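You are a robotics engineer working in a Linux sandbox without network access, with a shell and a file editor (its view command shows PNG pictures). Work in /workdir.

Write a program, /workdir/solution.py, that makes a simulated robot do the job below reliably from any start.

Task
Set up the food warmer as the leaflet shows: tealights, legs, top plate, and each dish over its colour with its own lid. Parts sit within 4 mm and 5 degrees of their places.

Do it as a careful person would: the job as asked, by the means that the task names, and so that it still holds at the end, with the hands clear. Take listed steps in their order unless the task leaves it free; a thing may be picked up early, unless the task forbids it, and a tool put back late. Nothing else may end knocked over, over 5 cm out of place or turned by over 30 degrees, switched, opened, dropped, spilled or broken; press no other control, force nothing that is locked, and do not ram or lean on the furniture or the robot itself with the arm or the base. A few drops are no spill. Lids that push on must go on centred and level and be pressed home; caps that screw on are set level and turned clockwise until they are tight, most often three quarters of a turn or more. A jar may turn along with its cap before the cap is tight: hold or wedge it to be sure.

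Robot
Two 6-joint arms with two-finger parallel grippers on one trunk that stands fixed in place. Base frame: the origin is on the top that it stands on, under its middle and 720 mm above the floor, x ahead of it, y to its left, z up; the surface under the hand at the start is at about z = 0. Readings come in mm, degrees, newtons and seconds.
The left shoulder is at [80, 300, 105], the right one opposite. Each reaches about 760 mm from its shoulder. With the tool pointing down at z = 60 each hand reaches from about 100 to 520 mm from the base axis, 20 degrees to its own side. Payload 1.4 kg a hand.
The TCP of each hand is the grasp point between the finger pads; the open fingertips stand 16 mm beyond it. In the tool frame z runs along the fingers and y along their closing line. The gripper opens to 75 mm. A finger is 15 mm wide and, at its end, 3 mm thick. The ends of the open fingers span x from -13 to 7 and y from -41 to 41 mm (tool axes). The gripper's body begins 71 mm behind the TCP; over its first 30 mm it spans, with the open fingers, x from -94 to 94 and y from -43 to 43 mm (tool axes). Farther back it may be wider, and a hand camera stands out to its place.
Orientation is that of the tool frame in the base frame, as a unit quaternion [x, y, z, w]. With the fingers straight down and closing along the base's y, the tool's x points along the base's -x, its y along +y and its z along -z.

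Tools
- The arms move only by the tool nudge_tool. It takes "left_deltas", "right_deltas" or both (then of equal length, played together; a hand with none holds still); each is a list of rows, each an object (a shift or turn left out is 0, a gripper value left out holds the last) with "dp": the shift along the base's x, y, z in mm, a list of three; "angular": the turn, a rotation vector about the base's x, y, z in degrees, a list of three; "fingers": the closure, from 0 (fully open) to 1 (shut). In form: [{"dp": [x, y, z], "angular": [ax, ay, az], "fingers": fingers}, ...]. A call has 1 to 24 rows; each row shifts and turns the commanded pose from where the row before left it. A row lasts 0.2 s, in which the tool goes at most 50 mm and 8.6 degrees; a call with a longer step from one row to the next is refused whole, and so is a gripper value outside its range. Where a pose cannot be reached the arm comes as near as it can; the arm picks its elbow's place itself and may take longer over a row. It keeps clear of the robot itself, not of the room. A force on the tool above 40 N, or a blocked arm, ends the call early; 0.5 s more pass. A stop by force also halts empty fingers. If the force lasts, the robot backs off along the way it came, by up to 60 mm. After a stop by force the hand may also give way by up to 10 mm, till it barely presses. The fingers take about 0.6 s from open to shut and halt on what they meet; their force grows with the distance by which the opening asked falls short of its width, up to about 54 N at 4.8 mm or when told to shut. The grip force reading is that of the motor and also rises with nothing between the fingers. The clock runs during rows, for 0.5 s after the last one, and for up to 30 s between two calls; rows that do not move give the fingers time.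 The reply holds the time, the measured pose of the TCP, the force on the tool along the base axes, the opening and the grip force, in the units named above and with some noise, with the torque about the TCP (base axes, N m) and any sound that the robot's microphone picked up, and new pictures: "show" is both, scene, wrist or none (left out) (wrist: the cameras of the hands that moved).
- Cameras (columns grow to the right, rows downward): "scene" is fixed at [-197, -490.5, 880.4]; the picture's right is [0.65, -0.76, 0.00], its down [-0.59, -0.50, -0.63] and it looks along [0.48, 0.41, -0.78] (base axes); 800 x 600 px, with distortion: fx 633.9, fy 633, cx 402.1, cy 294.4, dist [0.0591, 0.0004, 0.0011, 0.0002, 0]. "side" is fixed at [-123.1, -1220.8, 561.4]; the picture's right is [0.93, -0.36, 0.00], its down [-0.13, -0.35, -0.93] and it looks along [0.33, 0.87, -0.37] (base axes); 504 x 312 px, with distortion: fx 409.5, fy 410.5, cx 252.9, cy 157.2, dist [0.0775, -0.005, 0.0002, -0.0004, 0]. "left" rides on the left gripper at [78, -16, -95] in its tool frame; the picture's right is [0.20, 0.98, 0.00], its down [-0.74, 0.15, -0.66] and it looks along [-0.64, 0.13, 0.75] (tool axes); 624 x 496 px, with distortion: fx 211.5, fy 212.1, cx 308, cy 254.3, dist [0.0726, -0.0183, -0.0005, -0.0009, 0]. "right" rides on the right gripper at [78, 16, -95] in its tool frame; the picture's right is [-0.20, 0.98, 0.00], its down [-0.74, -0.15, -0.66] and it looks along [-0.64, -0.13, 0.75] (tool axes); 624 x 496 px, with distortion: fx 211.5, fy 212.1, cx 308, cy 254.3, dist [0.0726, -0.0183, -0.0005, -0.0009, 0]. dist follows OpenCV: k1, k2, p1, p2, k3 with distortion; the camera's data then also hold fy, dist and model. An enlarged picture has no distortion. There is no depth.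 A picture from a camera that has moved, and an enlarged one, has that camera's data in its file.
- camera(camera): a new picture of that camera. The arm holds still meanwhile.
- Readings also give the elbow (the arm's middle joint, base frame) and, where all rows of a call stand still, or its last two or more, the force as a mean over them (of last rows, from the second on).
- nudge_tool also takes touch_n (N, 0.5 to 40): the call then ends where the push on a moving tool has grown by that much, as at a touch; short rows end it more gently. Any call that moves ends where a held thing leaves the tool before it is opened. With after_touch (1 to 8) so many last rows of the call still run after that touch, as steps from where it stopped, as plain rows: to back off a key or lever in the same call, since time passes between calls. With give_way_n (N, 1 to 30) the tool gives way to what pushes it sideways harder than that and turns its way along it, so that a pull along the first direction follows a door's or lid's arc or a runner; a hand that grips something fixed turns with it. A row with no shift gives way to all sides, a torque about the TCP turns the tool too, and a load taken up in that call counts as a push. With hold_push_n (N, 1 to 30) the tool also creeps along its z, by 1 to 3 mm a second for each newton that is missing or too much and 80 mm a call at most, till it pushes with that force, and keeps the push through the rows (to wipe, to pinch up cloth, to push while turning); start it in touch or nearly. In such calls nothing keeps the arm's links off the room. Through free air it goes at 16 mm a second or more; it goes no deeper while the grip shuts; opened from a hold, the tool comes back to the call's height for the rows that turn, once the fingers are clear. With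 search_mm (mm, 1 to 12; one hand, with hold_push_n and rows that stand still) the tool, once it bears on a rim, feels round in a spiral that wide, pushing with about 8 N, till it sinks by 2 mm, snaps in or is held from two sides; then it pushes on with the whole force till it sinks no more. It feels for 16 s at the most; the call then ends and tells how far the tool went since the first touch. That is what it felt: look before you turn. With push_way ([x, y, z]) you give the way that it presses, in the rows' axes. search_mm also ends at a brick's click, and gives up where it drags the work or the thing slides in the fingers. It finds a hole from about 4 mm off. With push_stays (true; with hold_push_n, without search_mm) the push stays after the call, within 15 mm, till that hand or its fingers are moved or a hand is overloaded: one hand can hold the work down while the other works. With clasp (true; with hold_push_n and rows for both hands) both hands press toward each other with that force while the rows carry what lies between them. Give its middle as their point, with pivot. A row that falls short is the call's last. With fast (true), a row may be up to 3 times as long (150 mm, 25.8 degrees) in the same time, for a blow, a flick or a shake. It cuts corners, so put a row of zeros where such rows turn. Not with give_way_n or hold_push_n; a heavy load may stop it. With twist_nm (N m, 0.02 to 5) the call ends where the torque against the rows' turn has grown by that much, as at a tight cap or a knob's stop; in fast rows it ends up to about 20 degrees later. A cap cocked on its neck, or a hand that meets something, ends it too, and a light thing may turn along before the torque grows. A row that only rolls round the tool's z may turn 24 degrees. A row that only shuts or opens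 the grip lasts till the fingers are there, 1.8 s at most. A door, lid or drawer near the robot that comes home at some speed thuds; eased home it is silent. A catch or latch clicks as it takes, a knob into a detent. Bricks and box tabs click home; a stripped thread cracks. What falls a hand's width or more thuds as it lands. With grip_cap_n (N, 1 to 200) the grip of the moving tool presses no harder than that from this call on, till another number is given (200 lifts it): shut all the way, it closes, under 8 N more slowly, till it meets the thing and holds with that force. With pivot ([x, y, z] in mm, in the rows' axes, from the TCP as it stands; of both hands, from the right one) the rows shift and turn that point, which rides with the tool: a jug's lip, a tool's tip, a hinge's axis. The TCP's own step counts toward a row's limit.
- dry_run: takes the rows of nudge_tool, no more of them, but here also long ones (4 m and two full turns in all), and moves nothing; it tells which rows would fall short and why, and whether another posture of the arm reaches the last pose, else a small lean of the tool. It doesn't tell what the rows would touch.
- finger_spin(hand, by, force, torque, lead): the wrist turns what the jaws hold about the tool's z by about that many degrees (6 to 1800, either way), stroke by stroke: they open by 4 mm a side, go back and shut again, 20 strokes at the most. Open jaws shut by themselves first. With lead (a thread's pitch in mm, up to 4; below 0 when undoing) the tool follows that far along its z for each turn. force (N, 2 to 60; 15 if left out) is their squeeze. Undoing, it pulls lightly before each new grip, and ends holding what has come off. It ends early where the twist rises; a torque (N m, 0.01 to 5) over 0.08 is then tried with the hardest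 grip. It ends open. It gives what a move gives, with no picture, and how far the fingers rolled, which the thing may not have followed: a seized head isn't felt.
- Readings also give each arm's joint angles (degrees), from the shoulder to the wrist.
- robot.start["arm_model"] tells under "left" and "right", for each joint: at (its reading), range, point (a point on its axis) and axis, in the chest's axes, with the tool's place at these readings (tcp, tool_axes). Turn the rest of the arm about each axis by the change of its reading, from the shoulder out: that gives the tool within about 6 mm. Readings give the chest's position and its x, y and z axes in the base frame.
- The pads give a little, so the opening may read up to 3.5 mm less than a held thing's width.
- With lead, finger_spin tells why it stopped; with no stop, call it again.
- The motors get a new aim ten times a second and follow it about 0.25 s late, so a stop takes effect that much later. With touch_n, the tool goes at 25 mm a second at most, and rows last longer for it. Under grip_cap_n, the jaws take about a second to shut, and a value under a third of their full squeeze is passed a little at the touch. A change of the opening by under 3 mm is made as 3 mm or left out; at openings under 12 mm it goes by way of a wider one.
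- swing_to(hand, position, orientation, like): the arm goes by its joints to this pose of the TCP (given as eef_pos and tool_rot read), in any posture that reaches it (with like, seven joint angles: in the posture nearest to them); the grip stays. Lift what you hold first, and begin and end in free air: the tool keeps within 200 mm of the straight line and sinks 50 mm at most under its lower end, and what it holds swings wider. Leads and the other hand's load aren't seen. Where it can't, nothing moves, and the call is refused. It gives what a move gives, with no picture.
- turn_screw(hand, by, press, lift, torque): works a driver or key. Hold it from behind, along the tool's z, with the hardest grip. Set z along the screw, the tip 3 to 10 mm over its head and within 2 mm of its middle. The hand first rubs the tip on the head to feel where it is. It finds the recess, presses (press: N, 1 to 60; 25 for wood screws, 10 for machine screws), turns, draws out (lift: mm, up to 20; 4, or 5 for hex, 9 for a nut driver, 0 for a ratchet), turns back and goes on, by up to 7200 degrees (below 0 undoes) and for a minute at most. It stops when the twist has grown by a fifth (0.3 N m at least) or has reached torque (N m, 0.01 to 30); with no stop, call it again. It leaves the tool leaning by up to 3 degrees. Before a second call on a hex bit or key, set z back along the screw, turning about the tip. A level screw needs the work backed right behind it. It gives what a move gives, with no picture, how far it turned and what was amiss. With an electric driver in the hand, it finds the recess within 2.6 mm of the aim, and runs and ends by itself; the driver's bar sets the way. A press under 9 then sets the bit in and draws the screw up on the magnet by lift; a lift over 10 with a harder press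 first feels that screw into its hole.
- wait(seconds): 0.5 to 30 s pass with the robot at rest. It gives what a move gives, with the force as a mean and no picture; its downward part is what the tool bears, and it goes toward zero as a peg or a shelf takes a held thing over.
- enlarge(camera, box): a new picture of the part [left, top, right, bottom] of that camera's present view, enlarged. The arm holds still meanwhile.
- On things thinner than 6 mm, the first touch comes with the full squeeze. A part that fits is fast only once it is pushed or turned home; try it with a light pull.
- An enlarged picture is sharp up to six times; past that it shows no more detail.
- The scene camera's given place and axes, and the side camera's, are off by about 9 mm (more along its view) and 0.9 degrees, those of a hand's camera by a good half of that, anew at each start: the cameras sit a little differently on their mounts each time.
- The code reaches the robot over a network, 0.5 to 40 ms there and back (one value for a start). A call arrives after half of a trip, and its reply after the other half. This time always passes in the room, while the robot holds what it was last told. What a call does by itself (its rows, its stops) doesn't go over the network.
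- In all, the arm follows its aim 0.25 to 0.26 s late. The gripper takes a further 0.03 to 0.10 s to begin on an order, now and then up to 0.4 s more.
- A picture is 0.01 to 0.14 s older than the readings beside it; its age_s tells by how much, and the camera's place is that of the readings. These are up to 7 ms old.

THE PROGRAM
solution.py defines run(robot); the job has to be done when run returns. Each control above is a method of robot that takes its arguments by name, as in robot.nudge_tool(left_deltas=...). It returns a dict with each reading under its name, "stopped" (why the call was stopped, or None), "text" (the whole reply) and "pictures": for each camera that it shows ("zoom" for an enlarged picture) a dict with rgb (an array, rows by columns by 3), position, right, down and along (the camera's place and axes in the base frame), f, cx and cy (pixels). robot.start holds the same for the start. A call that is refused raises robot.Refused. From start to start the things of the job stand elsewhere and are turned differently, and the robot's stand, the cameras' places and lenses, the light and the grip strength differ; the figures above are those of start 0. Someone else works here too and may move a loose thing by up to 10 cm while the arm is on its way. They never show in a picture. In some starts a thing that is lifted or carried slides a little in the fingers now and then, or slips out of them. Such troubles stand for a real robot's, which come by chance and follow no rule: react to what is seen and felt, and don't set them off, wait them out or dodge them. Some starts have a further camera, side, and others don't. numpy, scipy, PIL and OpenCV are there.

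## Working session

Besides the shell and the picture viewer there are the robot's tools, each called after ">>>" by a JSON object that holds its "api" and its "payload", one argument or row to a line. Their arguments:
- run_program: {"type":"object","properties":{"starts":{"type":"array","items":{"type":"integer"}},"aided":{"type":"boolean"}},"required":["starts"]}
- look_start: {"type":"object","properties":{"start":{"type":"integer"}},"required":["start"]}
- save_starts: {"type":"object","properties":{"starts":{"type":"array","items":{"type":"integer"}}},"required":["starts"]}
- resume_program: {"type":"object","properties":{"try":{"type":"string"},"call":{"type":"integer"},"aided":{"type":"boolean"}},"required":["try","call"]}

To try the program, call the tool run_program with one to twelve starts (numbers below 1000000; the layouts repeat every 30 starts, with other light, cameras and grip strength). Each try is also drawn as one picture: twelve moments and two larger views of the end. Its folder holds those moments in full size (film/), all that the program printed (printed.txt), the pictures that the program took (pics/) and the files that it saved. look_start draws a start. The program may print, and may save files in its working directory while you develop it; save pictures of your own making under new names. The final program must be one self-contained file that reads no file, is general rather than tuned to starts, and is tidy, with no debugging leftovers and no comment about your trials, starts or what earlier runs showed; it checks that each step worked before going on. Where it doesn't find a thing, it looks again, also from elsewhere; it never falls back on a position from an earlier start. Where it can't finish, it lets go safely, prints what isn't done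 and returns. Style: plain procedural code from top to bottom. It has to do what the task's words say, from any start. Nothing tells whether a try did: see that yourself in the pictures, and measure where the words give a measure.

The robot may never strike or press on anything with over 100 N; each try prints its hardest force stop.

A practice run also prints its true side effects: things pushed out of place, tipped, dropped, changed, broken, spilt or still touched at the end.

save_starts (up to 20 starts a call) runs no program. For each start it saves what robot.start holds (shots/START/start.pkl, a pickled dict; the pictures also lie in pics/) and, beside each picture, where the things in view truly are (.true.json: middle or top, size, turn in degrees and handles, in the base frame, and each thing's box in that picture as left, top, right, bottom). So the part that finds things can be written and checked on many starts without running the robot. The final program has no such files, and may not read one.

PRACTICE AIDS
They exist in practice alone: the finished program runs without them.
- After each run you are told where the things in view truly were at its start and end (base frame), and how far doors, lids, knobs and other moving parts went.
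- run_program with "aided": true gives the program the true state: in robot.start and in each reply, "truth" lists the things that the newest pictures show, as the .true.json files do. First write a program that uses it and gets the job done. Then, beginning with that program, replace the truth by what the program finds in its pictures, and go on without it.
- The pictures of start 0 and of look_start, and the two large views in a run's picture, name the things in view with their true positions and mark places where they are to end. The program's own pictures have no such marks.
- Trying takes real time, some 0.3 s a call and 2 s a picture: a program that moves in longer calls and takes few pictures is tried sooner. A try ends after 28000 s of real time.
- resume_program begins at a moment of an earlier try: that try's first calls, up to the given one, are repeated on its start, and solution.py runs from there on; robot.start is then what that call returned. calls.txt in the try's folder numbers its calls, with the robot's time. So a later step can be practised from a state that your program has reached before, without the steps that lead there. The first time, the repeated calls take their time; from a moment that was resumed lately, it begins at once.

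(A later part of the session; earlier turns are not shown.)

```bash
cd /workdir; cat src/4_motion.py src/5_look.py
```

```text
# ---------------------------------------------------------------------------------------------------- room to move

def known(job, *but):
    return [thing for thing in job["things"] if thing["T"] is not None and thing not in but]


def holders(job, thing):
    return [side for side in SIDES if job["arms"][side]["held"] is thing]


def hand_points(arm, opening):
    """Points on the fingers, and points on the rest of the hand with its camera, in the tool frame."""
    sections = [[np.interp(z, np.array(FINGER)[:, 0], column) for column in np.array(FINGER).T]
                for z in (-58, -45, -35, -25, -15, -6, 2, 10, 16)]
    fingers = [(x, way * (opening / 2 + y), z) for z, x0, x1, y0, y1 in sections
               for x in np.linspace(x0, x1, 4) for y in (y0, y1) for way in (1, -1)]
    brackets = [(x, way * (opening / 2 + y), -52) for x in range(-100, -50, 13) for y in (3, 15, 27) for way in (1, -1)]
    body = [(x, y, -71) for x in np.linspace(-94, 10, 8) for y in np.linspace(-50, 50, 8)]
    lens = arm["mount"][:3, 3]
    camera = [lens + (x, y, z) for x in (-12, 0, 12, 24) for y in (-19, -7, 7, 19) for z in (-24, 12)]
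    camera += [lens * (share, share, 1) for share in (0.25, 0.4, 0.55, 0.7)]
    return np.array(fingers), np.array(brackets + body + camera)


def bulk(kind):
    """Points under and over the body of a part, out to its rim, in its own frame."""
    _, _, half_x, half_y, rounding, bottom, top = BLOCKS[kind][0]
    grid = np.mgrid[-1:1:8j, -1:1:8j].reshape(2, -1).T
    spread = grid * (half_x, half_y) + rounding * grid * (np.abs(grid).max(axis=1) / norm(grid, axis=1))[:, None]
    return np.vstack([np.c_[spread, np.full(len(grid), z)] for z in (bottom, top)])


def blocks_of(thing):
    """An upright frame for the thing, and the blocks that it fills there."""
    if tilt_of(thing["T"]) < 8:
        return levelled(thing["T"]), BLOCKS[thing["kind"]]
    level_axis = thing["T"][:, np.argmin(np.abs(thing["T"][2, :2]))]
    frame = spun(np.degrees(np.arctan2(level_axis[1], level_axis[0])))
    points = apply(inv(frame) @ thing["T"], thing["shape"]["points"])
    low, high = points.min(axis=0), points.max(axis=0)
    return frame, [(*(low + high)[:2] / 2, *(high - low)[:2] / 2, 0, low[2], high[2])]


def gaps_to_blocks(things, points, floors=True):
    """How far beside and how far above each block the points are."""
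    beside, above = [np.full(points.shape[:-1], 1e3)], [np.full(points.shape[:-1], 1e3)]
    for thing in things:
        frame, blocks = blocks_of(thing)
        u, v, w = np.moveaxis(apply(inv(frame), points), -1, 0)
        for x, y, half_x, half_y, rounding, _, top in blocks[thing["kind"] in FLOORS and not floors:]:
            beside.append(distance_to_rectangle(u - x, v - y, half_x, half_y) - rounding)
            above.append(w - top)
    return np.array(beside), np.array(above)


def gap_to_leaflet(job, points):
    """How far the points are in front of the nearest that the leaflet can lean behind the board."""
    if job["board"]["T"] is None:
        return np.full(points.shape[:-1], 1e3)
    u, _, w = np.moveaxis(apply(inv(job["board"]["T"]), points), -1, 0)
    lean = np.radians(LEAFLET_LEAN)
    return (BOARD_HALF[0] + 6 - u) * np.cos(lean) + (w + BOARD_TOP) * np.sin(lean)


def room_around(job, things, points, floors=True):
    beside, above = gaps_to_blocks(things, points, floors)
    return np.minimum(np.maximum(beside, above).min(axis=0), gap_to_leaflet(job, points)).min(axis=-1)


def lift_needed(job, arm, tools):
    """How much higher each tool pose has to be for the hand and its load to pass over everything."""
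    points = np.vstack(hand_points(arm, arm["opening"]))
    points = apply(tools, points)
    if arm["held"]:
        sag = 4 if arm["held"]["seen"] else 45
        load = apply(raised(tools @ arm["in_hand"], -sag), bulk(arm["held"]["kind"]))
        points = np.concatenate([points, load], axis=-2)
    beside, above = gaps_to_blocks(known(job, arm["held"]), points)
    over_things = np.where(beside < 20, 14 - above, -1e3).max(axis=0)
    off_leaflet = (7 - gap_to_leaflet(job, points)) / np.sin(np.radians(LEAFLET_LEAN))
    return np.maximum(over_things, off_leaflet).max(axis=-1)


def azimuth(arm, T):
    return np.degrees(np.arctan2(T[..., 1, 3] - arm["foot"][1], T[..., 0, 3] - arm["foot"][0]))


def swung(arm, angles):
    """A turn about the arm's own upright axis."""
    return pose((*arm["foot"], 0)) @ spun(angles) @ pose((*-arm["foot"], 0))


def leaned(arm, tools, angles):
    """The tool poses with the fingers pointing farther out, which gives the arm more reach and height."""
    bearing = np.radians(azimuth(arm, tools))
    axis = np.stack([np.sin(bearing), -np.cos(bearing), 0 * bearing], axis=-1)
    return shifted(tools, np.concatenate([0 * axis, axis * np.asarray(angles)[..., None]], axis=-1))


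def within_reach(arm, readings):
    """The poses, each leaned as far as the arm needs to get there."""
    for _ in range(30):
        short = posture(arm, readings)[1] < 1
        if not short.any():
            break
        readings = leaned(arm, readings, 0.5 * short)
    return readings


def cleared(job, paths):
    """The paths raised over what lies below them, and leaned where one hand needs that to reach."""
    arms = job["arms"]
    first = next(iter(paths.values()))
    along = np.r_[0, np.cumsum(norm(np.diff(first[:, :2, 3], axis=0), axis=1) + 2)]
    apart = np.abs(along - along[:, None])
    lean = np.zeros(len(first))
    for _ in range(14):
        result = {side: leaned(arms[side], path, lean) for side, path in paths.items()}
        lift = np.max([lift_needed(job, arms[side], path) for side, path in result.items()], axis=0)
        height = first[:, 2, 3] + np.maximum(lift, 0)
        height = np.max(height - 0.7 * apart, axis=1)
        height = np.minimum(np.maximum.accumulate(height), np.maximum.accumulate(height[::-1])[::-1])
        result = {side: raised(path, height - first[:, 2, 3]) for side, path in result.items()}
        spare = np.min([spare_at(arms[side], path) for side, path in result.items()], axis=0)
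        if spare.min() > 1.5 or len(paths) > 1:
            break
        lean = np.max(lean + 2.5 * (spare <= 1.5) - 0.2 * apart, axis=1)
    if spare.min() < -3:
        raise RuntimeError("no way within reach")
    return result


# ---------------------------------------------------------------------------------------------------- moving

def carried_pose(job, thing):
    """Where the thing is, judged by the one or two hands that hold it."""
    cross = np.vstack([np.eye(3), -np.eye(3)]) * 15
    arms = [job["arms"][side] for side in holders(job, thing)]
    own = np.vstack([apply(inv(arm["in_hand"]), cross) for arm in arms])
    there = np.vstack([apply(tool_of(arm), cross) for arm in arms])
    rotation = Rotation.align_vectors(there - there.mean(axis=0), own - own.mean(axis=0))[0].as_matrix()
    return pose(there.mean(axis=0) - rotation @ own.mean(axis=0), rotation)


def nudge(job, rows, **options):
    """Plays rows, takes in the readings, and notices a stop or a load that has left the fingers."""
    arms = job["arms"]
    reply = job["robot"].nudge_tool(**{side + "_deltas": part for side, part in rows.items()}, **options)
    moving = any("dp" in row for part in rows.values() for row in part)
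    stop = reply["stopped"] or ("out of reach" if moving and "out of reach" in reply["text"] else None)
    if stop:
        reply = job["robot"].wait(seconds=1.5)
    for side, arm in arms.items():
        arm["read"], arm["opening"] = read_tool(reply, side), reply[side + "_opening"]
        for row in rows.get(side, ()):
            arm["aim"] = shifted(arm["aim"], row.get("dp", [0] * 3) + row.get("angular", [0] * 3))
    if stop:
        accept_lag(job, rows)
    for arm in arms.values():
        if arm["held"]:
            arm["held"]["T"] = carried_pose(job, arm["held"])
    for arm in arms.values():
        if arm["held"] and arm["opening"] < 0.4 * arm["span"]:
            stop = f"the {arm['held']['name']} slipped out of the {arm['side']} hand"
            arm["held"]["seen"], arm["held"] = False, None
    if stop:
        raise RuntimeError(stop)


def accept_lag(job, sides):
    """Takes the distance by which these hands now trail their commands as what they do in free air."""
    for side in sides:
        job["arms"][side]["aim"] = job["arms"][side]["read"]


def play(job, aims, pace):
    """Commands the hands through lists of readings, at no more than pace mm a row."""
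    steps = {}
    for side, path in aims.items():
        arm = job["arms"][side]
        path = [arm["aim"], *within_reach(arm, np.reshape(path, (-1, 4, 4)))]
        steps[side] = np.array([gap(b, a) for a, b in zip(path, path[1:])])
    sizes = [np.maximum(norm(part[:, :3], axis=1) / pace, norm(part[:, 3:], axis=1) / min(pace / 2, 7))
             for part in steps.values()]
    counts = np.maximum(np.ceil(np.max(sizes, axis=0)), 1).astype(int)
    rows = {side: [{"dp": step[:3].tolist(), "angular": step[3:].tolist()}
                   for step in np.repeat(part / counts[:, None], counts, axis=0)] + [{}] for side, part in steps.items()}
    for first in range(0, counts.sum() + 1, 24):
        nudge(job, {side: part[first:first + 24] for side, part in rows.items()})


def glide(job, paths, pace):
    """Takes the hands through true poses."""
    play(job, {side: reading_for(job["arms"][side], np.asarray(path)) for side, path in paths.items()}, pace)


def settle(job, goals, within=0.7):
    """Works against the joints' friction until the hands, or the foot of what one holds, are at the goals."""
    arms = {side: job["arms"][side] for side in goals}
    glide(job, goals, 6)
    for attempt in range(6):
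        aims, worst = {}, 0
        for side, arm in arms.items():
            if norm(np.minimum(gap(arm["aim"], arm["read"])[:3], (100, 100, 0))) > 7:
                glide(job, {side: raised(tool_of(arm), 6) for side, arm in arms.items()}, 6)
                raise RuntimeError("something is in the hand's way")
            point = pose(arm["in_hand"][:3, 3]) if arm["held"] and len(goals) == 1 else np.eye(4)
            miss = gap(goals[side] @ point, tool_of(arm) @ point)
            miss[2] *= abs(miss[2]) > 1.5 * within
            miss[3:] *= attempt < 2 and norm(miss[3:]) > within
            worst = max(worst, norm(miss * (1, 1, 0.5, 1, 1, 1)))
            aims[side] = shifted(arm["aim"] @ point, np.clip(miss, -3, 3)) @ inv(point)
        if worst < within or attempt == 5:
            break
        play(job, aims, 6)
    accept_lag(job, goals)


def push_along(job, goals, way, step, steered_to):
    """Moves the hands that way in small steps, to the goals or until something bars the way with a few newtons.

    They are kept on their lines while more than steered_to is left to go. Tells how much is left in the end.
    """
    arms = {side: job["arms"][side] for side in goals}

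    def misses():
        return {side: gap(goals[side], tool_of(arm))[:3] for side, arm in arms.items()}

    def strains():
        return {side: gap(arm["aim"], arm["read"])[:3] @ way for side, arm in arms.items()}

    while (left := max(miss @ way for miss in misses().values())) > 0.7 and max(strains().values()) < 8:
        aims = {}
        for side, miss in misses().items():
            move = way * (miss @ way - max(left - step, -0.5)) + (miss - way * (miss @ way)) * 0.7 * (left > steered_to)
            aims[side] = pose(move) @ arms[side]["aim"]
        play(job, aims, 6)
    if max(strains().values()) > 4:
        play(job, {side: pose(way * min(2 - lag, 0)) @ arms[side]["aim"] for side, lag in strains().items()}, 3)
    return left


def travel(job, goals, stay_clear=False):
    """Moves the hands straight up, across above everything, and straight down to the goals."""
    lines = {}
    for side, goal in goals.items():
        arm = job["arms"][side]
        first, last = (azimuth(arm, T) * (len(goals) == 1) for T in (tool_of(arm), goal))
        start = swung(arm, -first) @ tool_of(arm)
        lines[side] = first, last, start, gap(swung(arm, -last) @ goal, start)
    length = max(norm(step[:3]) + 3 * norm(step[3:]) + 6 * abs(last - first) for first, last, _, step in lines.values())
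    shares = np.linspace(0, 1, int(length / 20) + 2)
    paths = cleared(job, {side: swung(job["arms"][side], first + shares * (last - first)) @
                          shifted(start, np.outer(shares, step)) for side, (first, last, start, step) in lines.items()})
    glide(job, paths, 30)
    accept_lag(job, goals)
    if not stay_clear:
        glide(job, goals, 8)


def set_fingers(job, sides, opening, force=200):
    closure = float(np.clip(1 - opening / FULL_OPENING, 0, 1))
    nudge(job, {side: [{"fingers": closure}, {}, {}] for side in sides}, grip_cap_n=force)


def go_to_post(job, side, radius, bearing, height, lean=0):
    """Moves a hand to a place above the things; the bearing counts toward the arm's own side."""
    arm = job["arms"][side]
    post = swung(arm, bearing * arm["outward"]) @ pose((*(arm["foot"] + (radius, 0)), height), DOWN)
    if norm(gap(leaned(arm, post, lean), tool_of(arm))[:2]) > 15:
        travel(job, {side: leaned(arm, post, lean)}, stay_clear=True)


def park(job, sides):
    for side in sides:
        go_to_post(job, side, *PARKING[side])


DOWN = np.diag([-1.0, 1.0, -1.0])
DOWNWARD = DOWN[2]
PARKING = {"left": (200, 10, 160), "right": (200, 40, 160)}


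# ---------------------------------------------------------------------------------------------------- looking

# Posts from which a hand camera overlooks the board: radius, bearing, height and lean.
LOOKOUTS = [[(200, 0, 160), (200, -30, 160), (200, -60, 160), (380, -35, 150, 15)],
            [(260, 10, 160, 5), (300, -20, 170, 10), (300, -55, 170, 10), (160, -25, 160)]]


def photograph(job, side):
    forget_drift(job["arms"][side])
    return job["robot"].camera(camera=side)["pictures"][side]


def tour(job, lookouts):
    """Pictures from each hand at its lookouts. The other hand keeps out of the way meanwhile."""
    pictures = {}
    for side in SIDES:
        park(job, [other for other in SIDES if other != side])
        pictures[side] = []
        for post in [(200, 30, 160)] * (side == "right") + lookouts:
            go_to_post(job, side, *post)
            pictures[side].append(photograph(job, side))
    return pictures


def lessons(job):
    """What has been learnt of the arms' errors so far, to go back to."""
    return {side: {key: arm[key] for key in ("errors", "error_doubt")} for side, arm in job["arms"].items()}


def relocate(job, views, before, reaches):
    """Fits the views and all known things afresh, from what had been learnt before. Returns what locate does."""
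    for side in SIDES:
        job["arms"][side].update(before[side])
    return locate(job["arms"], views, known(job), reaches)


def floor_for(job, thing):
    return job["board"]["T"][2, 3] + (PLATE_RAILS if thing["kind"] == "plate" else 0)


def map_parts(job, pictures, board_guess, unlearnt):
    """Builds the map from one guess at the board's pose. Each round of finds sharpens the views for the next."""
    arms, board = job["arms"], job["board"]
    for side in SIDES:
        arms[side].update(unlearnt[side])
    views = [view_of(arms[side], picture) for side in SIDES for picture in pictures[side]]
    for thing in job["things"]:
        thing.update(T=None, doubt=doubt_for(thing["kind"], ANYWHERE), seen=True)
    board["T"] = board_guess
    board["T"] = relocate(job, views, unlearnt, (32, 26, 20, 14, 8, 5, 3))[0][0]
    for _ in range(3):
        for thing in job["things"]:
            if thing["T"] is None:
                support, T = find(views, thing, known(job), floor_for(job, thing))
                thing["T"] = T if support > 0.45 else None
                if thing is job["base"] and support > 0.45 and not read_marks(views, thing):
                    thing["T"] = None
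        for thing, T, _, support in zip(known(job), *relocate(job, views, unlearnt, (24, 16, 10, 6, 3, 2))):
            thing["T"] = thing["home"] = T if support > 0.5 or thing is board else None
        complete = len(known(job)) == len(job["things"])
        parts = known(job, board)
        if not find_again(views, board, parts, refit(views, board, parts, board["T"], doubt_for("board", FIXED))[0]):
            if complete:
                return True
    return False


def survey(job):
    """Finds the board and all parts, and how the cameras and the arms' readings are off."""
    arms, unlearnt = job["arms"], lessons(job)
    pictures = {side: [] for side in SIDES}
    for lookouts in LOOKOUTS:
        views, calibrated = [], True
        for side, taken in tour(job, lookouts).items():
            pictures[side] += taken
            arms[side].update(unlearnt[side])
            arms[side]["cast"] = colour_cast([view_of(arms[side], picture) for picture in pictures[side]])
            calibrated &= calibrate_mount(arms[side], pictures[side])
            views += [view_of(arms[side], picture) for picture in pictures[side]]
        for guess in guesses(views, job["board"], BOARD_TOP)[:3] if calibrated else []:
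            if map_parts(job, pictures, guess, unlearnt):
                return
    raise RuntimeError("not found: " + ", ".join(thing["name"] for thing in job["things"] if thing["T"] is None))


def keep_heading(thing, T):
    """T, turned end for end if that is nearer to how the thing stood."""
    return T @ spun(180) if T[:2, 0] @ thing["T"][:2, 0] < 0 else T


def find_again(views, thing, others, share):
    """Seeks a thing of whose outline only that share shows where it should. Tells whether it was found elsewhere."""
    better, T = refit(views, thing, others, thing["T"], doubt_for(thing["kind"], ROUGH))
    if better < 0.7 and not thing["placed"]:
        better, T = find(views, thing, others, thing["T"][2, 3])
    if better > max(0.6, share + 0.12):
        thing["T"] = keep_heading(thing, T)
    return better > max(0.6, share + 0.12)


def likely_poses(job, thing):
    """Poses that a thing held or just let go may be near, each with its doubt and a handicap if it is a wild one."""
    sides = holders(job, thing)
    start = carried_pose(job, thing) if sides else thing["T"]
    if len(sides) != 1:
        return [(start, doubt_for(thing["kind"], slack), handicap)
                for slack, handicap in ((RELEASED, 0), (ASKEW, 0.1), (TUMBLED, 0.25))]
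    tool = tool_of(job["arms"][sides[0]])
    if thing["kind"] != "plate":
        return [(T, doubt_in_hand(tool, T, slack), handicap) for T, slack, handicap in
                ((start, GRIPPED, 0), (raised(start, -10), SUNK, 0.1), (start, SLID, 0.02), (start, SWUNG, 0.25))]
    hinge = pose(tool[:3, 3], start[:3, :3])
    droops = np.outer((0, 10, 20, 30), (np.sign((inv(start) @ tool)[1, 3]), 0, 0))
    return [(T, doubt_in_hand(hinge, T, HANGING), 0) for T in hinge @ pose(rotation=turn(droops)) @ inv(hinge) @ start]


def look_closely(job, views, thing, others):
    """Fits a thing that is held or has just been let go."""
    best = (0.35, carried_pose(job, thing) if holders(job, thing) else thing["T"])
    for start, doubt, handicap in likely_poses(job, thing):
        if best[0] < 0.8:
            share, T = refit(views, thing, others, start, doubt)
            best = max(best, (share - handicap, T), key=lambda entry: entry[0])
    thing["seen"], thing["T"] = best[0] > 0.35, best[1]
    for side in holders(job, thing):
        job["arms"][side]["in_hand"] = inv(tool_of(job["arms"][side])) @ thing["T"]


def look(job, sides, wanted=(), loose=None):
    """Brings all that shows in those hands' cameras up to date, and the wanted things with most care.

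    A thing that is held, or the loose one that has just been let go, may be off in any way.
    """
    arms = job["arms"]
    views = [view_of(arms[side], photograph(job, side)) for side in sides]
    loose = loose or next((arms[side]["held"] for side in sides if arms[side]["held"]), None)
    things, before = known(job, loose), lessons(job)
    for view in views:
        view["in_front"] += [(gripper_shape(arm["opening"]), inv(view["tool"] @ view["mount"]) @ tool_of(arm))
                             for arm in arms.values() if arm is not view["arm"]]
    hiding = [behind(view, [loose] * bool(loose)) for view in views]
    for thing in things:
        slack = FIXED if thing is job["board"] else NEAR if thing in wanted else SETTLED
        thing["doubt"] = doubt_for(thing["kind"], slack)
    poses, shown, support = locate(arms, hiding, things, (14, 8, 5, 3, 2))
    suspects = [(thing, share) for thing, amount, share in zip(things[1:], shown[1:], support[1:])
                if (amount > 5 and share < 0.65 if thing in wanted else
                    amount > 20 and share < 0.4 and not thing["placed"])]
    base_before = job["base"]["T"]
    if any([find_again(hiding, thing, known(job, thing, loose), share) for thing, share in suspects]):
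        for thing in things:
            thing["T"] = job["base"]["T"] @ inv(base_before) @ thing["T"] if thing["placed"] else thing["T"]
        for side in SIDES:
            arms[side].update(before[side])
        poses, shown, support = locate(arms, hiding, things, (14, 8, 5, 3, 2))
    for thing, T, amount, share in zip(things, poses, shown, support):
        thing["T"] = T
        if amount > (5 if thing in wanted else 20) and thing is not job["board"] and not thing["placed"]:
            thing["seen"] = share > (0.4 if thing in wanted else 0.25)
    if loose:
        look_closely(job, [dict(view, tool=fitted["tool"]) for view, fitted in zip(views, hiding)], loose, things)
    for thing in [*wanted, *[loose] * bool(loose)]:
        if not thing["seen"] and not holders(job, thing):
            raise RuntimeError(f"the {thing['name']} isn't where it was")


def seek(job, views, thing, others):
    """The thing's support and pose in the views: where it was, upright on the board, or lying in any way."""
    best = refit(views, thing, others, thing["T"], doubt_for(thing["kind"], ASKEW))
    if best[0] < 0.7:
        best = max(best, find(views, thing, others, floor_for(job, thing)), key=lambda entry: entry[0])
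    for start in [thing["T"]] + wild_guesses(views, thing, others) if best[0] < 0.8 else []:
        share, T = refit(views, thing, others, start, doubt_for(thing["kind"], TUMBLED))
        if share - 0.05 > best[0] and foot_of(thing, T) > job["board"]["T"][2, 3] - BOARD_TOP - 3:
            best = share - 0.05, T
    return best


def search(job):
    """Looks over everything from the lookouts, for the things that are lost and for others that have shifted."""
    for lookouts in LOOKOUTS:
        pictures = tour(job, lookouts)
        views = [view_of(job["arms"][side], picture) for side in SIDES for picture in pictures[side]]
        lost = [thing for thing in known(job) if not thing["seen"]]
        others = known(job, *lost)
        for other in others:
            other["doubt"] = doubt_for(other["kind"], FIXED if other is job["board"] else SETTLED)
        _, shown, support = locate(job["arms"], views, others, (12, 6, 3, 2))
        suspects = [(other, share) for other, amount, share in zip(others[1:], shown[1:], support[1:])
                    if amount > 15 and share < 0.55]
        for thing, share in [(thing, 0) for thing in lost] + suspects:
            better, T = seek(job, views, thing, [other for other in known(job, thing) if other["seen"]])
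            if better > max(0.5, share + 0.15):
                thing.update(T=keep_heading(thing, T), seen=True, placed=False)
        if all(thing["seen"] for thing in lost):
            break
```

```bash
cd /workdir; cat src/6_job.py
```

```text
# ---------------------------------------------------------------------------------------------------- choosing grips

# How each part is held: the openings that may read on it, the opening that passes over it, how far beside its middle,
# how far the fingers may be canted toward that side, how high above its foot their tips end, the place along them
# that meets it, and the squeeze. Last, how far above its seat it first meets what guides it.
GRIPS = {kind: dict(zip(("spans", "open", "beside", "cants", "tips", "pad", "force", "guided"), row)) for kind, *row in (
    ("tealight", (33, 42), 52, (0,), (0,), 5.5, 10, 14, 5),
    ("leg", (3, 18), 32, (0,), (0,), 34, 0, 30, 12),
    ("plate", (4, 13), 36, HANDLES, range(-18, 19, 6), 20, 0, 200, 15),
    ("dish", (6, 15), 27, (40.3, -40.3), (-7,), 30, 12, 30, 34),
    ("lid", (16, 25), 40, (0,), (0,), 24, 3, 22, 8))}
# Where a part that has fallen over can be held: the point between the pads, and the closing line's angle from y.
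# A leg that lies flat offers only its pins.
HOLDS = {"tealight": [((0, 0, 8), 0)],
         "leg": [((25, 0, 55), 0), ((-25, 0, 55), 0), ((36, 0, 85), 90), ((-36, 0, 85), 90)]}
HOVER = 6
# A tealight's ring is a close fit. It goes in with one edge dipped and is then slid along until that edge abuts.
DIP = pose((3.5, 0, 4.2), turn((0, -11, 0)))
LIFT_OFF = 20
# The heights at which an arm's own column narrows, and its radius below and above them.
COLUMN = (135, 150), (62, 42)


def grips_on(kind):
    """Leans, and for each the tool's pose in the part's frame."""
    grip = GRIPS[kind]
    for lean, cant, beside in product(range(0, 33, 4), grip["cants"], grip["beside"]):
        rotation = turn((cant * np.sign(beside), 0, 0)) @ turn((0, -lean, 0)) @ DOWN
        lowest = min((rotation @ (x, 0, FINGERTIP))[2] for x in FINGER[-1][1:3])
        place = (0, beside) - rotation[:2, 2] * grip["pad"]
        yield np.hypot(lean, cant - np.mean(grip["cants"])), pose((*place, grip["tips"] - lowest), rotation)


def spins_of(kind):
    return spun(np.arange(0, 360, 6 if kind in ROUND else 180))


def entry_of(kind):
    return DIP if kind == "tealight" else np.eye(4)


def stance(T):
    return levelled(T) if tilt_of(T) < 4 else T


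def approach_height(kind):
    """How far above its grip the hand is clear of the part."""
    return max(block[-1] for block in BLOCKS[kind]) - GRIPS[kind]["tips"] + 10


def merit(job, arm, thing, tools, rise, margin=0):
    """How well each tool pose suits the arm, there and that much higher: reach, room and an easy wrist."""
    spare = np.minimum(spare_at(arm, tools), spare_at(arm, raised(tools, rise)))
    heading = np.degrees(np.arctan2(-tools[:, 1, 0], -tools[:, 0, 0]))
    roll = np.abs((heading - azimuth(arm, tools) + 180) % 360 - 180)
    able = (spare > -margin / 2) & (roll < 105 + margin) & (tools[:, 1, 3] * arm["outward"] > 105 - abs(arm["foot"][1]))
    room = np.zeros(len(tools))
    if able.any():
        fingers, rest = hand_points(arm, GRIPS[thing["kind"]]["open"])
        fingers, rest = apply(tools[able], fingers), apply(tools[able], rest)
        room[able] = np.min([2 * room_around(job, known(job, thing), fingers, floors=False),
                             room_around(job, known(job, thing), rest),
                             (norm(rest[..., :2] - arm["foot"], axis=-1) - np.interp(rest[..., 2], *COLUMN)).min(axis=-1)
                             ], axis=0)
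    ease = np.minimum(room, 8) + np.minimum(room, 25) / 8 + np.minimum(spare, 8) - (roll / 35) ** 2
    return np.where(able & (room > 3 - margin), ease - 6 * np.maximum(2.5 - spare, 0), -np.inf)


def merit_of_taking(job, arm, thing, tools, rise):
    """The merit of tool poses for taking the thing up as it lies now. Grips like those that failed count less."""
    fingers = apply(tools, hand_points(arm, GRIPS[thing["kind"]]["open"])[0])
    afloat = np.minimum(room_around(job, known(job, thing, job["board"]), fingers),
                        fingers[..., 2].min(axis=-1) - foot_of(thing, thing["T"])) > 1
    failures = sum(norm((tools - failed) / (1, 1, 1, 70), axis=(1, 2)) < 0.65 for failed in thing["failed_grips"])
    return np.where(afloat, merit(job, arm, thing, tools, rise) - 10 * failures, -np.inf)


def best_grip(job, side, thing, start, seat):
    """The merit and the pose on the thing of the hand's best grip for taking it from start to seat."""
    arm, kind = job["arms"][side], thing["kind"]
    climb = max(LIFT_OFF, (seat[2, 3] - start[2, 3] + 32) * (kind == "plate"))
    lean_cost = 0.4 if seat[2, 3] < BOARD_TOP + 5 else 0.6
    best = (-np.inf, None)
    for lean, grip in grips_on(kind):
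        options = spins_of(kind) @ grip
        tools = stance(start) @ options
        taking = (merit_of_taking if start is thing["T"] else merit)(job, arm, thing, tools, climb)
        setting = merit(job, arm, thing, seat @ spins_of(kind) @ entry_of(kind) @ grip, GRIPS[kind]["guided"] + 14)
        total = taking + (setting if kind == "plate" else setting.max()) - lean_cost * lean
        if total.max() > best[0]:
            best = (total.max(), options[total.argmax()])
    return best


def odd_grips(job, arm, thing):
    """The grips that the hand can take on a fallen thing, at any angle round a closing line, with their merits."""
    kind = thing["kind"]
    rolls = pose(rotation=turn(np.outer(np.arange(0, 360, 6), (0, 1, 0))))
    tools = np.array([thing["T"] @ spin @ upright(*place, angle) @ rolls
                      for place, angle in HOLDS[kind] for spin in spins_of(kind)]).reshape(-1, 4, 4)
    tools = tools[(tools[:, 2, 2] < -0.4) & (np.abs(tools[:, 2, 1]) < (0.15 if kind in ROUND else 0.7))]
    hand = np.vstack(hand_points(arm, GRIPS[kind]["open"]))
    tips = apply(tools, hand)[..., 2].min(axis=-1)
    pads = np.maximum((foot_of(thing, thing["T"]) + 1.5 - tips) / -tools[:, 2, 2], GRIPS[kind]["pad"])
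    tools = tools @ pose(np.outer(pads, DOWNWARD))
    grips = inv(thing["T"]) @ tools
    apart = np.maximum(*gaps_to_blocks([dict(thing, T=np.eye(4))], apply(grips, hand))).min(axis=(0, 2))
    worths = merit_of_taking(job, arm, thing, tools, LIFT_OFF)
    return [(worths[i], grips[i]) for i in np.flatnonzero((worths > -np.inf) & (pads < FINGERTIP - 1) & (apart > 0.5))]


def best_odd_move(job, thing, goals):
    """The best way to bring a fallen thing into one of these poses: merit, hand, grip and pose."""
    best = (-np.inf, None, None, None)
    for side, arm in job["arms"].items():
        for taking, grip in odd_grips(job, arm, thing) if len(goals) else []:
            setting = merit(job, arm, thing, np.array(goals) @ grip, LIFT_OFF)
            if taking + setting.max() - 10 > best[0]:
                best = (taking + setting.max() - 10, side, grip, goals[setting.argmax()])
    return best


def way_to_stand_up(job, thing):
    """A move that stands a fallen thing upright on the board, or else lays it so that the next move can."""
    goals = [T for spot in free_spots(job, thing)[:3] for T in spot @ spun(np.arange(0, 360, 15))]
    move = best_odd_move(job, thing, goals)
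    if move[0] > 5:
        return move
    fallen, halfway = thing["T"], []
    lying = pose(rotation=turn((90, 0, 0) if abs(fallen[2, 1]) > abs(fallen[2, 0]) else (0, 90, 0)))
    lying = raised(lying @ pose(-thing["shape"]["middle"]), -foot_of(thing, lying @ pose(-thing["shape"]["middle"])))
    for T in goals[:48:2]:
        thing["T"] = T @ lying
        halfway += [thing["T"]] * int(best_odd_move(job, thing, goals)[0] > 10)
    thing["T"] = fallen
    return max(move, best_odd_move(job, thing, halfway + [T @ spun(180) for T in halfway]), key=lambda way: way[0])


def free_spots(job, thing):
    """Places on the bare board where the thing can stand and both hands come near, the handiest first."""
    if thing["kind"] == "plate":
        return [keep_heading(thing, thing["home"])]
    board = job["board"]["T"]
    points = np.mgrid[100:450:10, -200:201:10, 0:1].reshape(3, -1).T + (0, 0, board[2, 3])
    taken = known(job, thing) + [dict(other, T=other["home"]) for other in known(job) if other["kind"] in ("leg", "plate")]
    room = gaps_to_blocks([other for other in taken if other["kind"] != "board"], points)[0].min(axis=0)
    room = np.minimum(room, 15 - distance_to_rectangle(*apply(inv(board), points).T[:2], *BOARD_HALF))
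    room -= np.abs(thing["shape"]["points"][:, :2]).max()
    reach = np.max([norm(points[:, :2] - arm["foot"], axis=1) for arm in job["arms"].values()], axis=0)
    spots = []
    for i in np.argsort(reach - 2 * np.minimum(room, 45)):
        if room[i] > 20 and len(spots) < 4 and all(norm(points[i] - spot[:3, 3]) > 25 for spot in spots):
            spots.append(upright(*points[i], 90))
    return spots


def plan(job, thing):
    """The grips for the thing's next move, and a spot to hand it over at if no hand can bring it all the way."""
    seat = seat_of(job, thing)
    direct = {side: best_grip(job, side, thing, thing["T"], seat) for side in SIDES}
    if thing["kind"] == "plate":
        if all(grip is not None for _, grip in direct.values()):
            return {side: grip for side, (_, grip) in direct.items()}, None
        raise RuntimeError("the plate's handles are out of reach")
    side = max(SIDES, key=lambda name: direct[name][0])
    options = [(direct[side][0], side, direct[side][1], None)]
    for spot in free_spots(job, thing) if direct[side][0] < 29 else []:
        onward = max(best_grip(job, side, thing, spot, seat)[0] for side in SIDES)
        for side in SIDES:
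            worth, grip = best_grip(job, side, thing, thing["T"], spot)
            options.append((min(worth, onward) - 3, side, grip, spot))
    if thing["kind"] in HOLDS and tilt_of(thing["T"]) > 15:
        options.append(way_to_stand_up(job, thing))
    worth, side, grip, spot = max(options, key=lambda option: option[0])
    if worth == -np.inf:
        raise RuntimeError(f"no hand can get at the {thing['name']}")
    return {side: grip}, spot


# ---------------------------------------------------------------------------------------------------- the job

def seat_of(job, thing):
    """Where the thing belongs: on what bears it as that now stands, and within its play nearest to its true place."""
    if thing["kind"] == "plate":
        a, b = (apply(leg["T"], (0, 0, LEG_HEIGHT)) for leg in thing["rests_on"])
        seat = keep_heading(thing, upright(*(a + b) / 2, np.degrees(np.arctan2(b[0] - a[0], a[1] - b[1]))))
    else:
        support = levelled(thing["rests_on"][0]["T"])
        seat = (keep_heading(job["base"], support) if thing["kind"] == "dish" else support) @ pose(thing["offset"])
    pull = (apply(job["base"]["T"], (0, thing["along"], 0)) - seat[:3, 3]) * (1, 1, 0)
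    return pose(pull * 0.8 / max(norm(pull), 1.6)) @ seat


def seat_error(thing, seat):
    """How far the thing is from the seat: sideways, in height, and in angle."""
    miss = gap(keep_heading(thing, seat), thing["T"])
    return norm(miss[:2]), -miss[2], tilt_of(thing["T"]) if thing["kind"] in ROUND else norm(miss[3:])


def is_seated(thing, seat):
    """A dish that hangs level at the right height can only be in its hole."""
    beside, height, angle = seat_error(thing, seat)
    return thing["seen"] and beside < (8 if thing["kind"] == "dish" else 3.2) and abs(height) < 2.5 and angle < 4


def hands_for(job, thing, T):
    """The poses of the hands that hold the thing, for it to be at T."""
    return {side: T @ inv(job["arms"][side]["in_hand"]) for side in holders(job, thing)}


def rise(job, sides, height):
    glide(job, {side: raised(tool_of(job["arms"][side]), height) for side in sides}, 6)


def take_hold(job, thing, sides):
    """Shuts the fingers on the thing, and opens them again if they don't meet it."""
    grip, arms = GRIPS[thing["kind"]], [job["arms"][side] for side in sides]
    set_fingers(job, sides, 0, grip["force"])
    if not all(grip["spans"][0] < arm["opening"] < grip["spans"][1] for arm in arms):
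        set_fingers(job, sides, grip["open"])
        rise(job, sides, LIFT_OFF)
        raise RuntimeError(f"the fingers missed the {thing['name']}")
    for arm in arms:
        if thing["kind"] in ROUND:
            thing["T"] = thing["T"] @ spun(yaw_of(inv(thing["T"]) @ tool_of(arm)) + 180)
        arm.update(held=thing, in_hand=inv(tool_of(arm)) @ thing["T"], span=arm["opening"])


def pick(job, thing, grips):
    """Takes the thing with those grips and lifts it off."""
    kind = thing["kind"]
    park(job, [side for side in SIDES if side not in grips or len(grips) > 1])
    set_fingers(job, grips, GRIPS[kind]["open"])

    def hands(height):
        return {side: stance(thing["T"]) @ pose(-height * (DOWNWARD if grip[2, 2] < -0.78 else grip[:3, 2])) @ grip
                for side, grip in grips.items()}

    expected = thing["T"]
    thing["failed_grips"] += hands(0).values()
    for side, goal in hands(approach_height(kind)).items():
        travel(job, {side: goal})
    if tilt_of(thing["T"]) < 0.3:
        look(job, grips, [thing])
    else:
        look(job, grips, loose=thing)
    change = gap(thing["T"], expected)
    if norm(change[:3]) > 8 or norm(change[3:]) > 8:
        raise RuntimeError(f"the {thing['name']} has been moved")
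    if is_seated(thing, seat_of(job, thing)):
        return
    settle(job, hands(approach_height(kind) - 6), 1.5)
    settle(job, hands(0), 0.9)
    take_hold(job, thing, grips)
    thing["failed_grips"] = []
    rise(job, grips, LIFT_OFF)
    check_load(job, thing, [])


def check_load(job, thing, supports):
    """Looks at the held thing. If it can't be made out, it has swung in the fingers, unless that keeps recurring."""
    look(job, holders(job, thing), supports)
    if not thing["seen"] and thing["alarms"] < 2:
        thing["alarms"] += 1
        raise RuntimeError(f"the {thing['name']} has shifted in the fingers")
    thing["seen"] = True


def let_go(job, thing):
    """Opens the fingers and takes the hands up clear of the thing."""
    sides = holders(job, thing)
    for side in sides:
        job["arms"][side]["held"] = None
    set_fingers(job, sides, GRIPS[thing["kind"]]["open"])
    rise(job, sides, min(approach_height(thing["kind"]), 45))


def best_spin(job, thing, seat, rise, entry=np.eye(4)):
    """Of the turns in which the held thing fits its seat, the one that suits the hand best."""
    if thing["kind"] == "plate":
        return np.eye(4)
    arm, spins = job["arms"][holders(job, thing)[0]], spins_of(thing["kind"])
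    worth = merit(job, arm, thing, seat @ spins @ entry @ inv(arm["in_hand"]), rise, margin=3)
    if worth.max() == -np.inf:
        raise RuntimeError(f"the {thing['name']} can't be set down as it is held")
    return spins[worth.argmax()]


def put_down(job, thing, spot=None):
    """Brings the held thing to its seat, or to a spot on the board, lowers it in, and lets go.

    If it stops short again and again though it is well within its guides, it has slid down in the fingers.
    """
    kind, sides = thing["kind"], holders(job, thing)
    guided = GRIPS[kind]["guided"] if spot is None else 12
    supports = thing["rests_on"] if spot is None else []
    in_sight = supports if kind != "plate" else []
    entry = entry_of(kind) if spot is None else np.eye(4)
    release = DISH_UNDER_RIM - GRIPS[kind]["tips"] if kind == "dish" and spot is None else 0
    spin = np.eye(4)

    def seat():
        return (seat_of(job, thing) if spot is None else spot) @ spin

    def over_seat(height):
        return hands_for(job, thing, raised(seat() @ entry, height))

    spin = best_spin(job, thing, seat(), guided + HOVER, entry)
    travel(job, over_seat(guided + HOVER + 2))
    for tolerance in [2.8 if release == 0 else 8] + [np.clip(guided - 3, 2.8, 9)] * 3:
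        for _ in range(4):
            check_load(job, thing, in_sight)
            miss = gap(raised(seat() @ entry, guided + HOVER), thing["T"])
            if norm(miss * (1, 1, 0.3, 0.6, 0.6, 0.6)) < 2.5:
                break
            if norm(miss[:2]) > 12:
                travel(job, over_seat(guided + HOVER + 2))
            settle(job, over_seat(guided + HOVER), 1.2)
        settle(job, over_seat(guided + 2))
        if release == 0 or push_along(job, over_seat(release + 12), DOWNWARD, 5, 8) < 3:
            short = push_along(job, over_seat(release), DOWNWARD, 2, guided * (entry is not DIP))
            if short < tolerance:
                break
        glide(job, over_seat(guided + HOVER), 6)
        accept_lag(job, sides)
    else:
        for support in supports:
            support["seen"] = support["placed"] = False
        raise RuntimeError(f"the {thing['name']} won't go in")
    if entry is DIP:
        way = -seat()[:3, 0]
        slid = {side: pose(5.5 * way) @ goal for side, goal in over_seat(max(short, 0)).items()}
        push_along(job, slid, way, 1.8, 0)
    let_go(job, thing)
    thing["T"] = shifted(seat(), gap(thing["T"], seat()) * (1, 1, 0, 0, 0, 1) * (entry is not DIP))
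    look(job, sides, in_sight, loose=thing)
    if abs(thing["T"][2, 3] - seat()[2, 3]) < 2.5 and tilt_of(thing["T"]) < 4:
        thing["T"] = upright(*thing["T"][:2, 3], seat()[2, 3], yaw_of(thing["T"]))


def attempt(job, step, *arguments):
    """Takes a step, and says so if it goes wrong. Tells whether it went well."""
    try:
        step(job, *arguments)
    except (RuntimeError, ValueError, job["robot"].Refused) as trouble:
        print(f"Setback: {trouble}.")
        return False
    return True


def regain(job, plate):
    """Takes hold again of the handle that one hand has lost, and lifts the plate level about the other."""
    arms = job["arms"]
    keeper, free = sorted(SIDES, key=lambda side: arms[side]["held"] is None)
    grips = {side: inv(arm["in_hand"]) for side, arm in arms.items()}
    level = carried_pose(job, plate) @ grips[free]

    def over_handle(height):
        look(job, SIDES)
        goal = pose(apply(plate["T"], grips[free][:3, 3]) + (0, 0, height), level[:3, :3])
        if not plate["seen"] or merit(job, arms[free], plate, goal[None], 0)[0] == -np.inf:
            raise RuntimeError("the lost handle is out of sight or out of reach")
        return {free: goal}

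    set_fingers(job, [free], GRIPS["plate"]["open"])
    accept_lag(job, SIDES)
    settle(job, over_handle(approach_height("plate")), 1.5)
    settle(job, over_handle(0), 0.9)
    take_hold(job, plate, [free])
    hinge, low = tool_of(arms[keeper])[:3, 3], tool_of(arms[free])[:3, 3]
    spokes = np.linspace(low, (*low[:2], hinge[2]), 12) - hinge
    spokes *= norm(low - hinge) / norm(spokes, axis=1, keepdims=True)
    glide(job, {free: pose(hinge + spokes, level[:3, :3])}, 6)
    accept_lag(job, SIDES)
    for side, arm in arms.items():
        arm["in_hand"] = inv(grips[side])
    look(job, SIDES)


def lay_down(job, thing, spot=None):
    """Lowers the held thing, at the spot or where it is, until something bears it, and lets go."""
    if spot is not None:
        travel(job, hands_for(job, thing, raised(spot @ best_spin(job, thing, spot, LIFT_OFF), 20)), stay_clear=True)
    push_along(job, hands_for(job, thing, raised(thing["T"], -foot_of(thing, thing["T"]))), DOWNWARD, 3, 0)
    let_go(job, thing)
    thing["seen"] = False


def set_aside(job, thing):
    """Frees the hands of the thing if they still hold it: the plate is saved if it can be, the rest is put back."""
    hands = 2 if thing["kind"] == "plate" else 1
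    if 0 < len(holders(job, thing)) < hands and attempt(job, regain, thing):
        attempt(job, put_down, thing)
    for spot in free_spots(job, thing) if holders(job, thing) else []:
        if len(holders(job, thing)) == hands:
            attempt(job, put_down if thing["seen"] else lay_down, thing, spot)
    if holders(job, thing) and not attempt(job, lay_down, thing):
        attempt(job, let_go, thing)


def move_on(job, thing):
    """Finds what is lost, and brings the thing to its seat or nearer to the hand that can."""
    if not all(other["seen"] for other in known(job)):
        search(job)
        for other in known(job, thing):
            other["seen"] = True
        if not thing["seen"]:
            raise RuntimeError(f"the {thing['name']} is nowhere to be seen")
        return
    covered = any(other["placed"] and (thing in other["rests_on"] or thing["kind"] == "tealight")
                  for other in known(job) if other["kind"] in ("plate", "dish", "lid"))
    if not covered and not is_seated(thing, seat_of(job, thing)):
        grips, spot = plan(job, thing)
        pick(job, thing, grips)
        if holders(job, thing):
            put_down(job, thing, spot)
    thing["placed"] = covered or is_seated(thing, seat_of(job, thing))


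def assign_places(job):
    """Notes for each part what bears it and where, and returns the parts in the leaflet's order."""
    def every(kind):
        return [thing for thing in job["things"] if thing["kind"] == kind]

    base, plate = job["base"], every("plate")[0]
    order = []
    for kind, places in (("tealight", BAYS), ("leg", SLOTS)):
        from_the_right = sorted(places, key=lambda y: apply(base["T"], (0, y, 0))[1])
        for thing, y in zip(sorted(every(kind), key=lambda thing: thing["T"][1, 3]), from_the_right):
            thing.update(rests_on=[base], along=y, offset=(0, y, BASE_TOP))
            order.append(thing)
    plate.update(rests_on=every("leg"), along=0)
    dishes, lids = [], []
    for colour, y in zip(base["colour"], BAYS):
        dish, lid = (next(thing for thing in every(kind) if thing["colour"] == colour) for kind in ("dish", "lid"))
        dish.update(rests_on=[plate], along=y, offset=(0, y, PLATE_THICKNESS - DISH_UNDER_RIM))
        lid.update(rests_on=[dish], along=y, offset=(0, 0, DISH_HEIGHT - LID_SKIRT))
        dishes.append(dish)
        lids.append(lid)
    return order + [plate] + dishes + lids


def build(job):
    """Always works on the first part that isn't in its place, until none is left or one has had too many tries."""
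    order, tries = assign_places(job), []
    while thing := next((part for part in order if not part["placed"]), None):
        tries.append(thing["name"])
        if tries.count(thing["name"]) > 12:
            raise RuntimeError(f"giving up on the {thing['name']}")
        attempt(job, move_on, thing)
        set_aside(job, thing)
        if all(part["placed"] for part in order):
            attempt(job, search)


def new_job(robot):
    things = [new_thing(kind, kind) for kind in ("board", "base", "plate")]
    things += [new_thing(f"{colour} {kind}", kind, colour) for kind in ("dish", "lid") for colour in COLOURS]
    things += [new_thing(f"{kind} {n + 1}", kind) for kind, count in (("leg", 2), ("tealight", 3)) for n in range(count)]
    return {"robot": robot, "arms": {side: new_arm(robot.start, side) for side in SIDES},
            "things": things, "board": things[0], "base": things[1]}


def run(robot):
    job = new_job(robot)
    if attempt(job, survey):
        attempt(job, build)
    for side in SIDES:
        attempt(job, park, [side])
    undone = [part["name"] for part in job["things"][2:] if not (part["placed"] and is_seated(part, seat_of(job, part)))]
    print("Not in place: " + ", ".join(undone) if undone else "The food warmer is set up.")
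```

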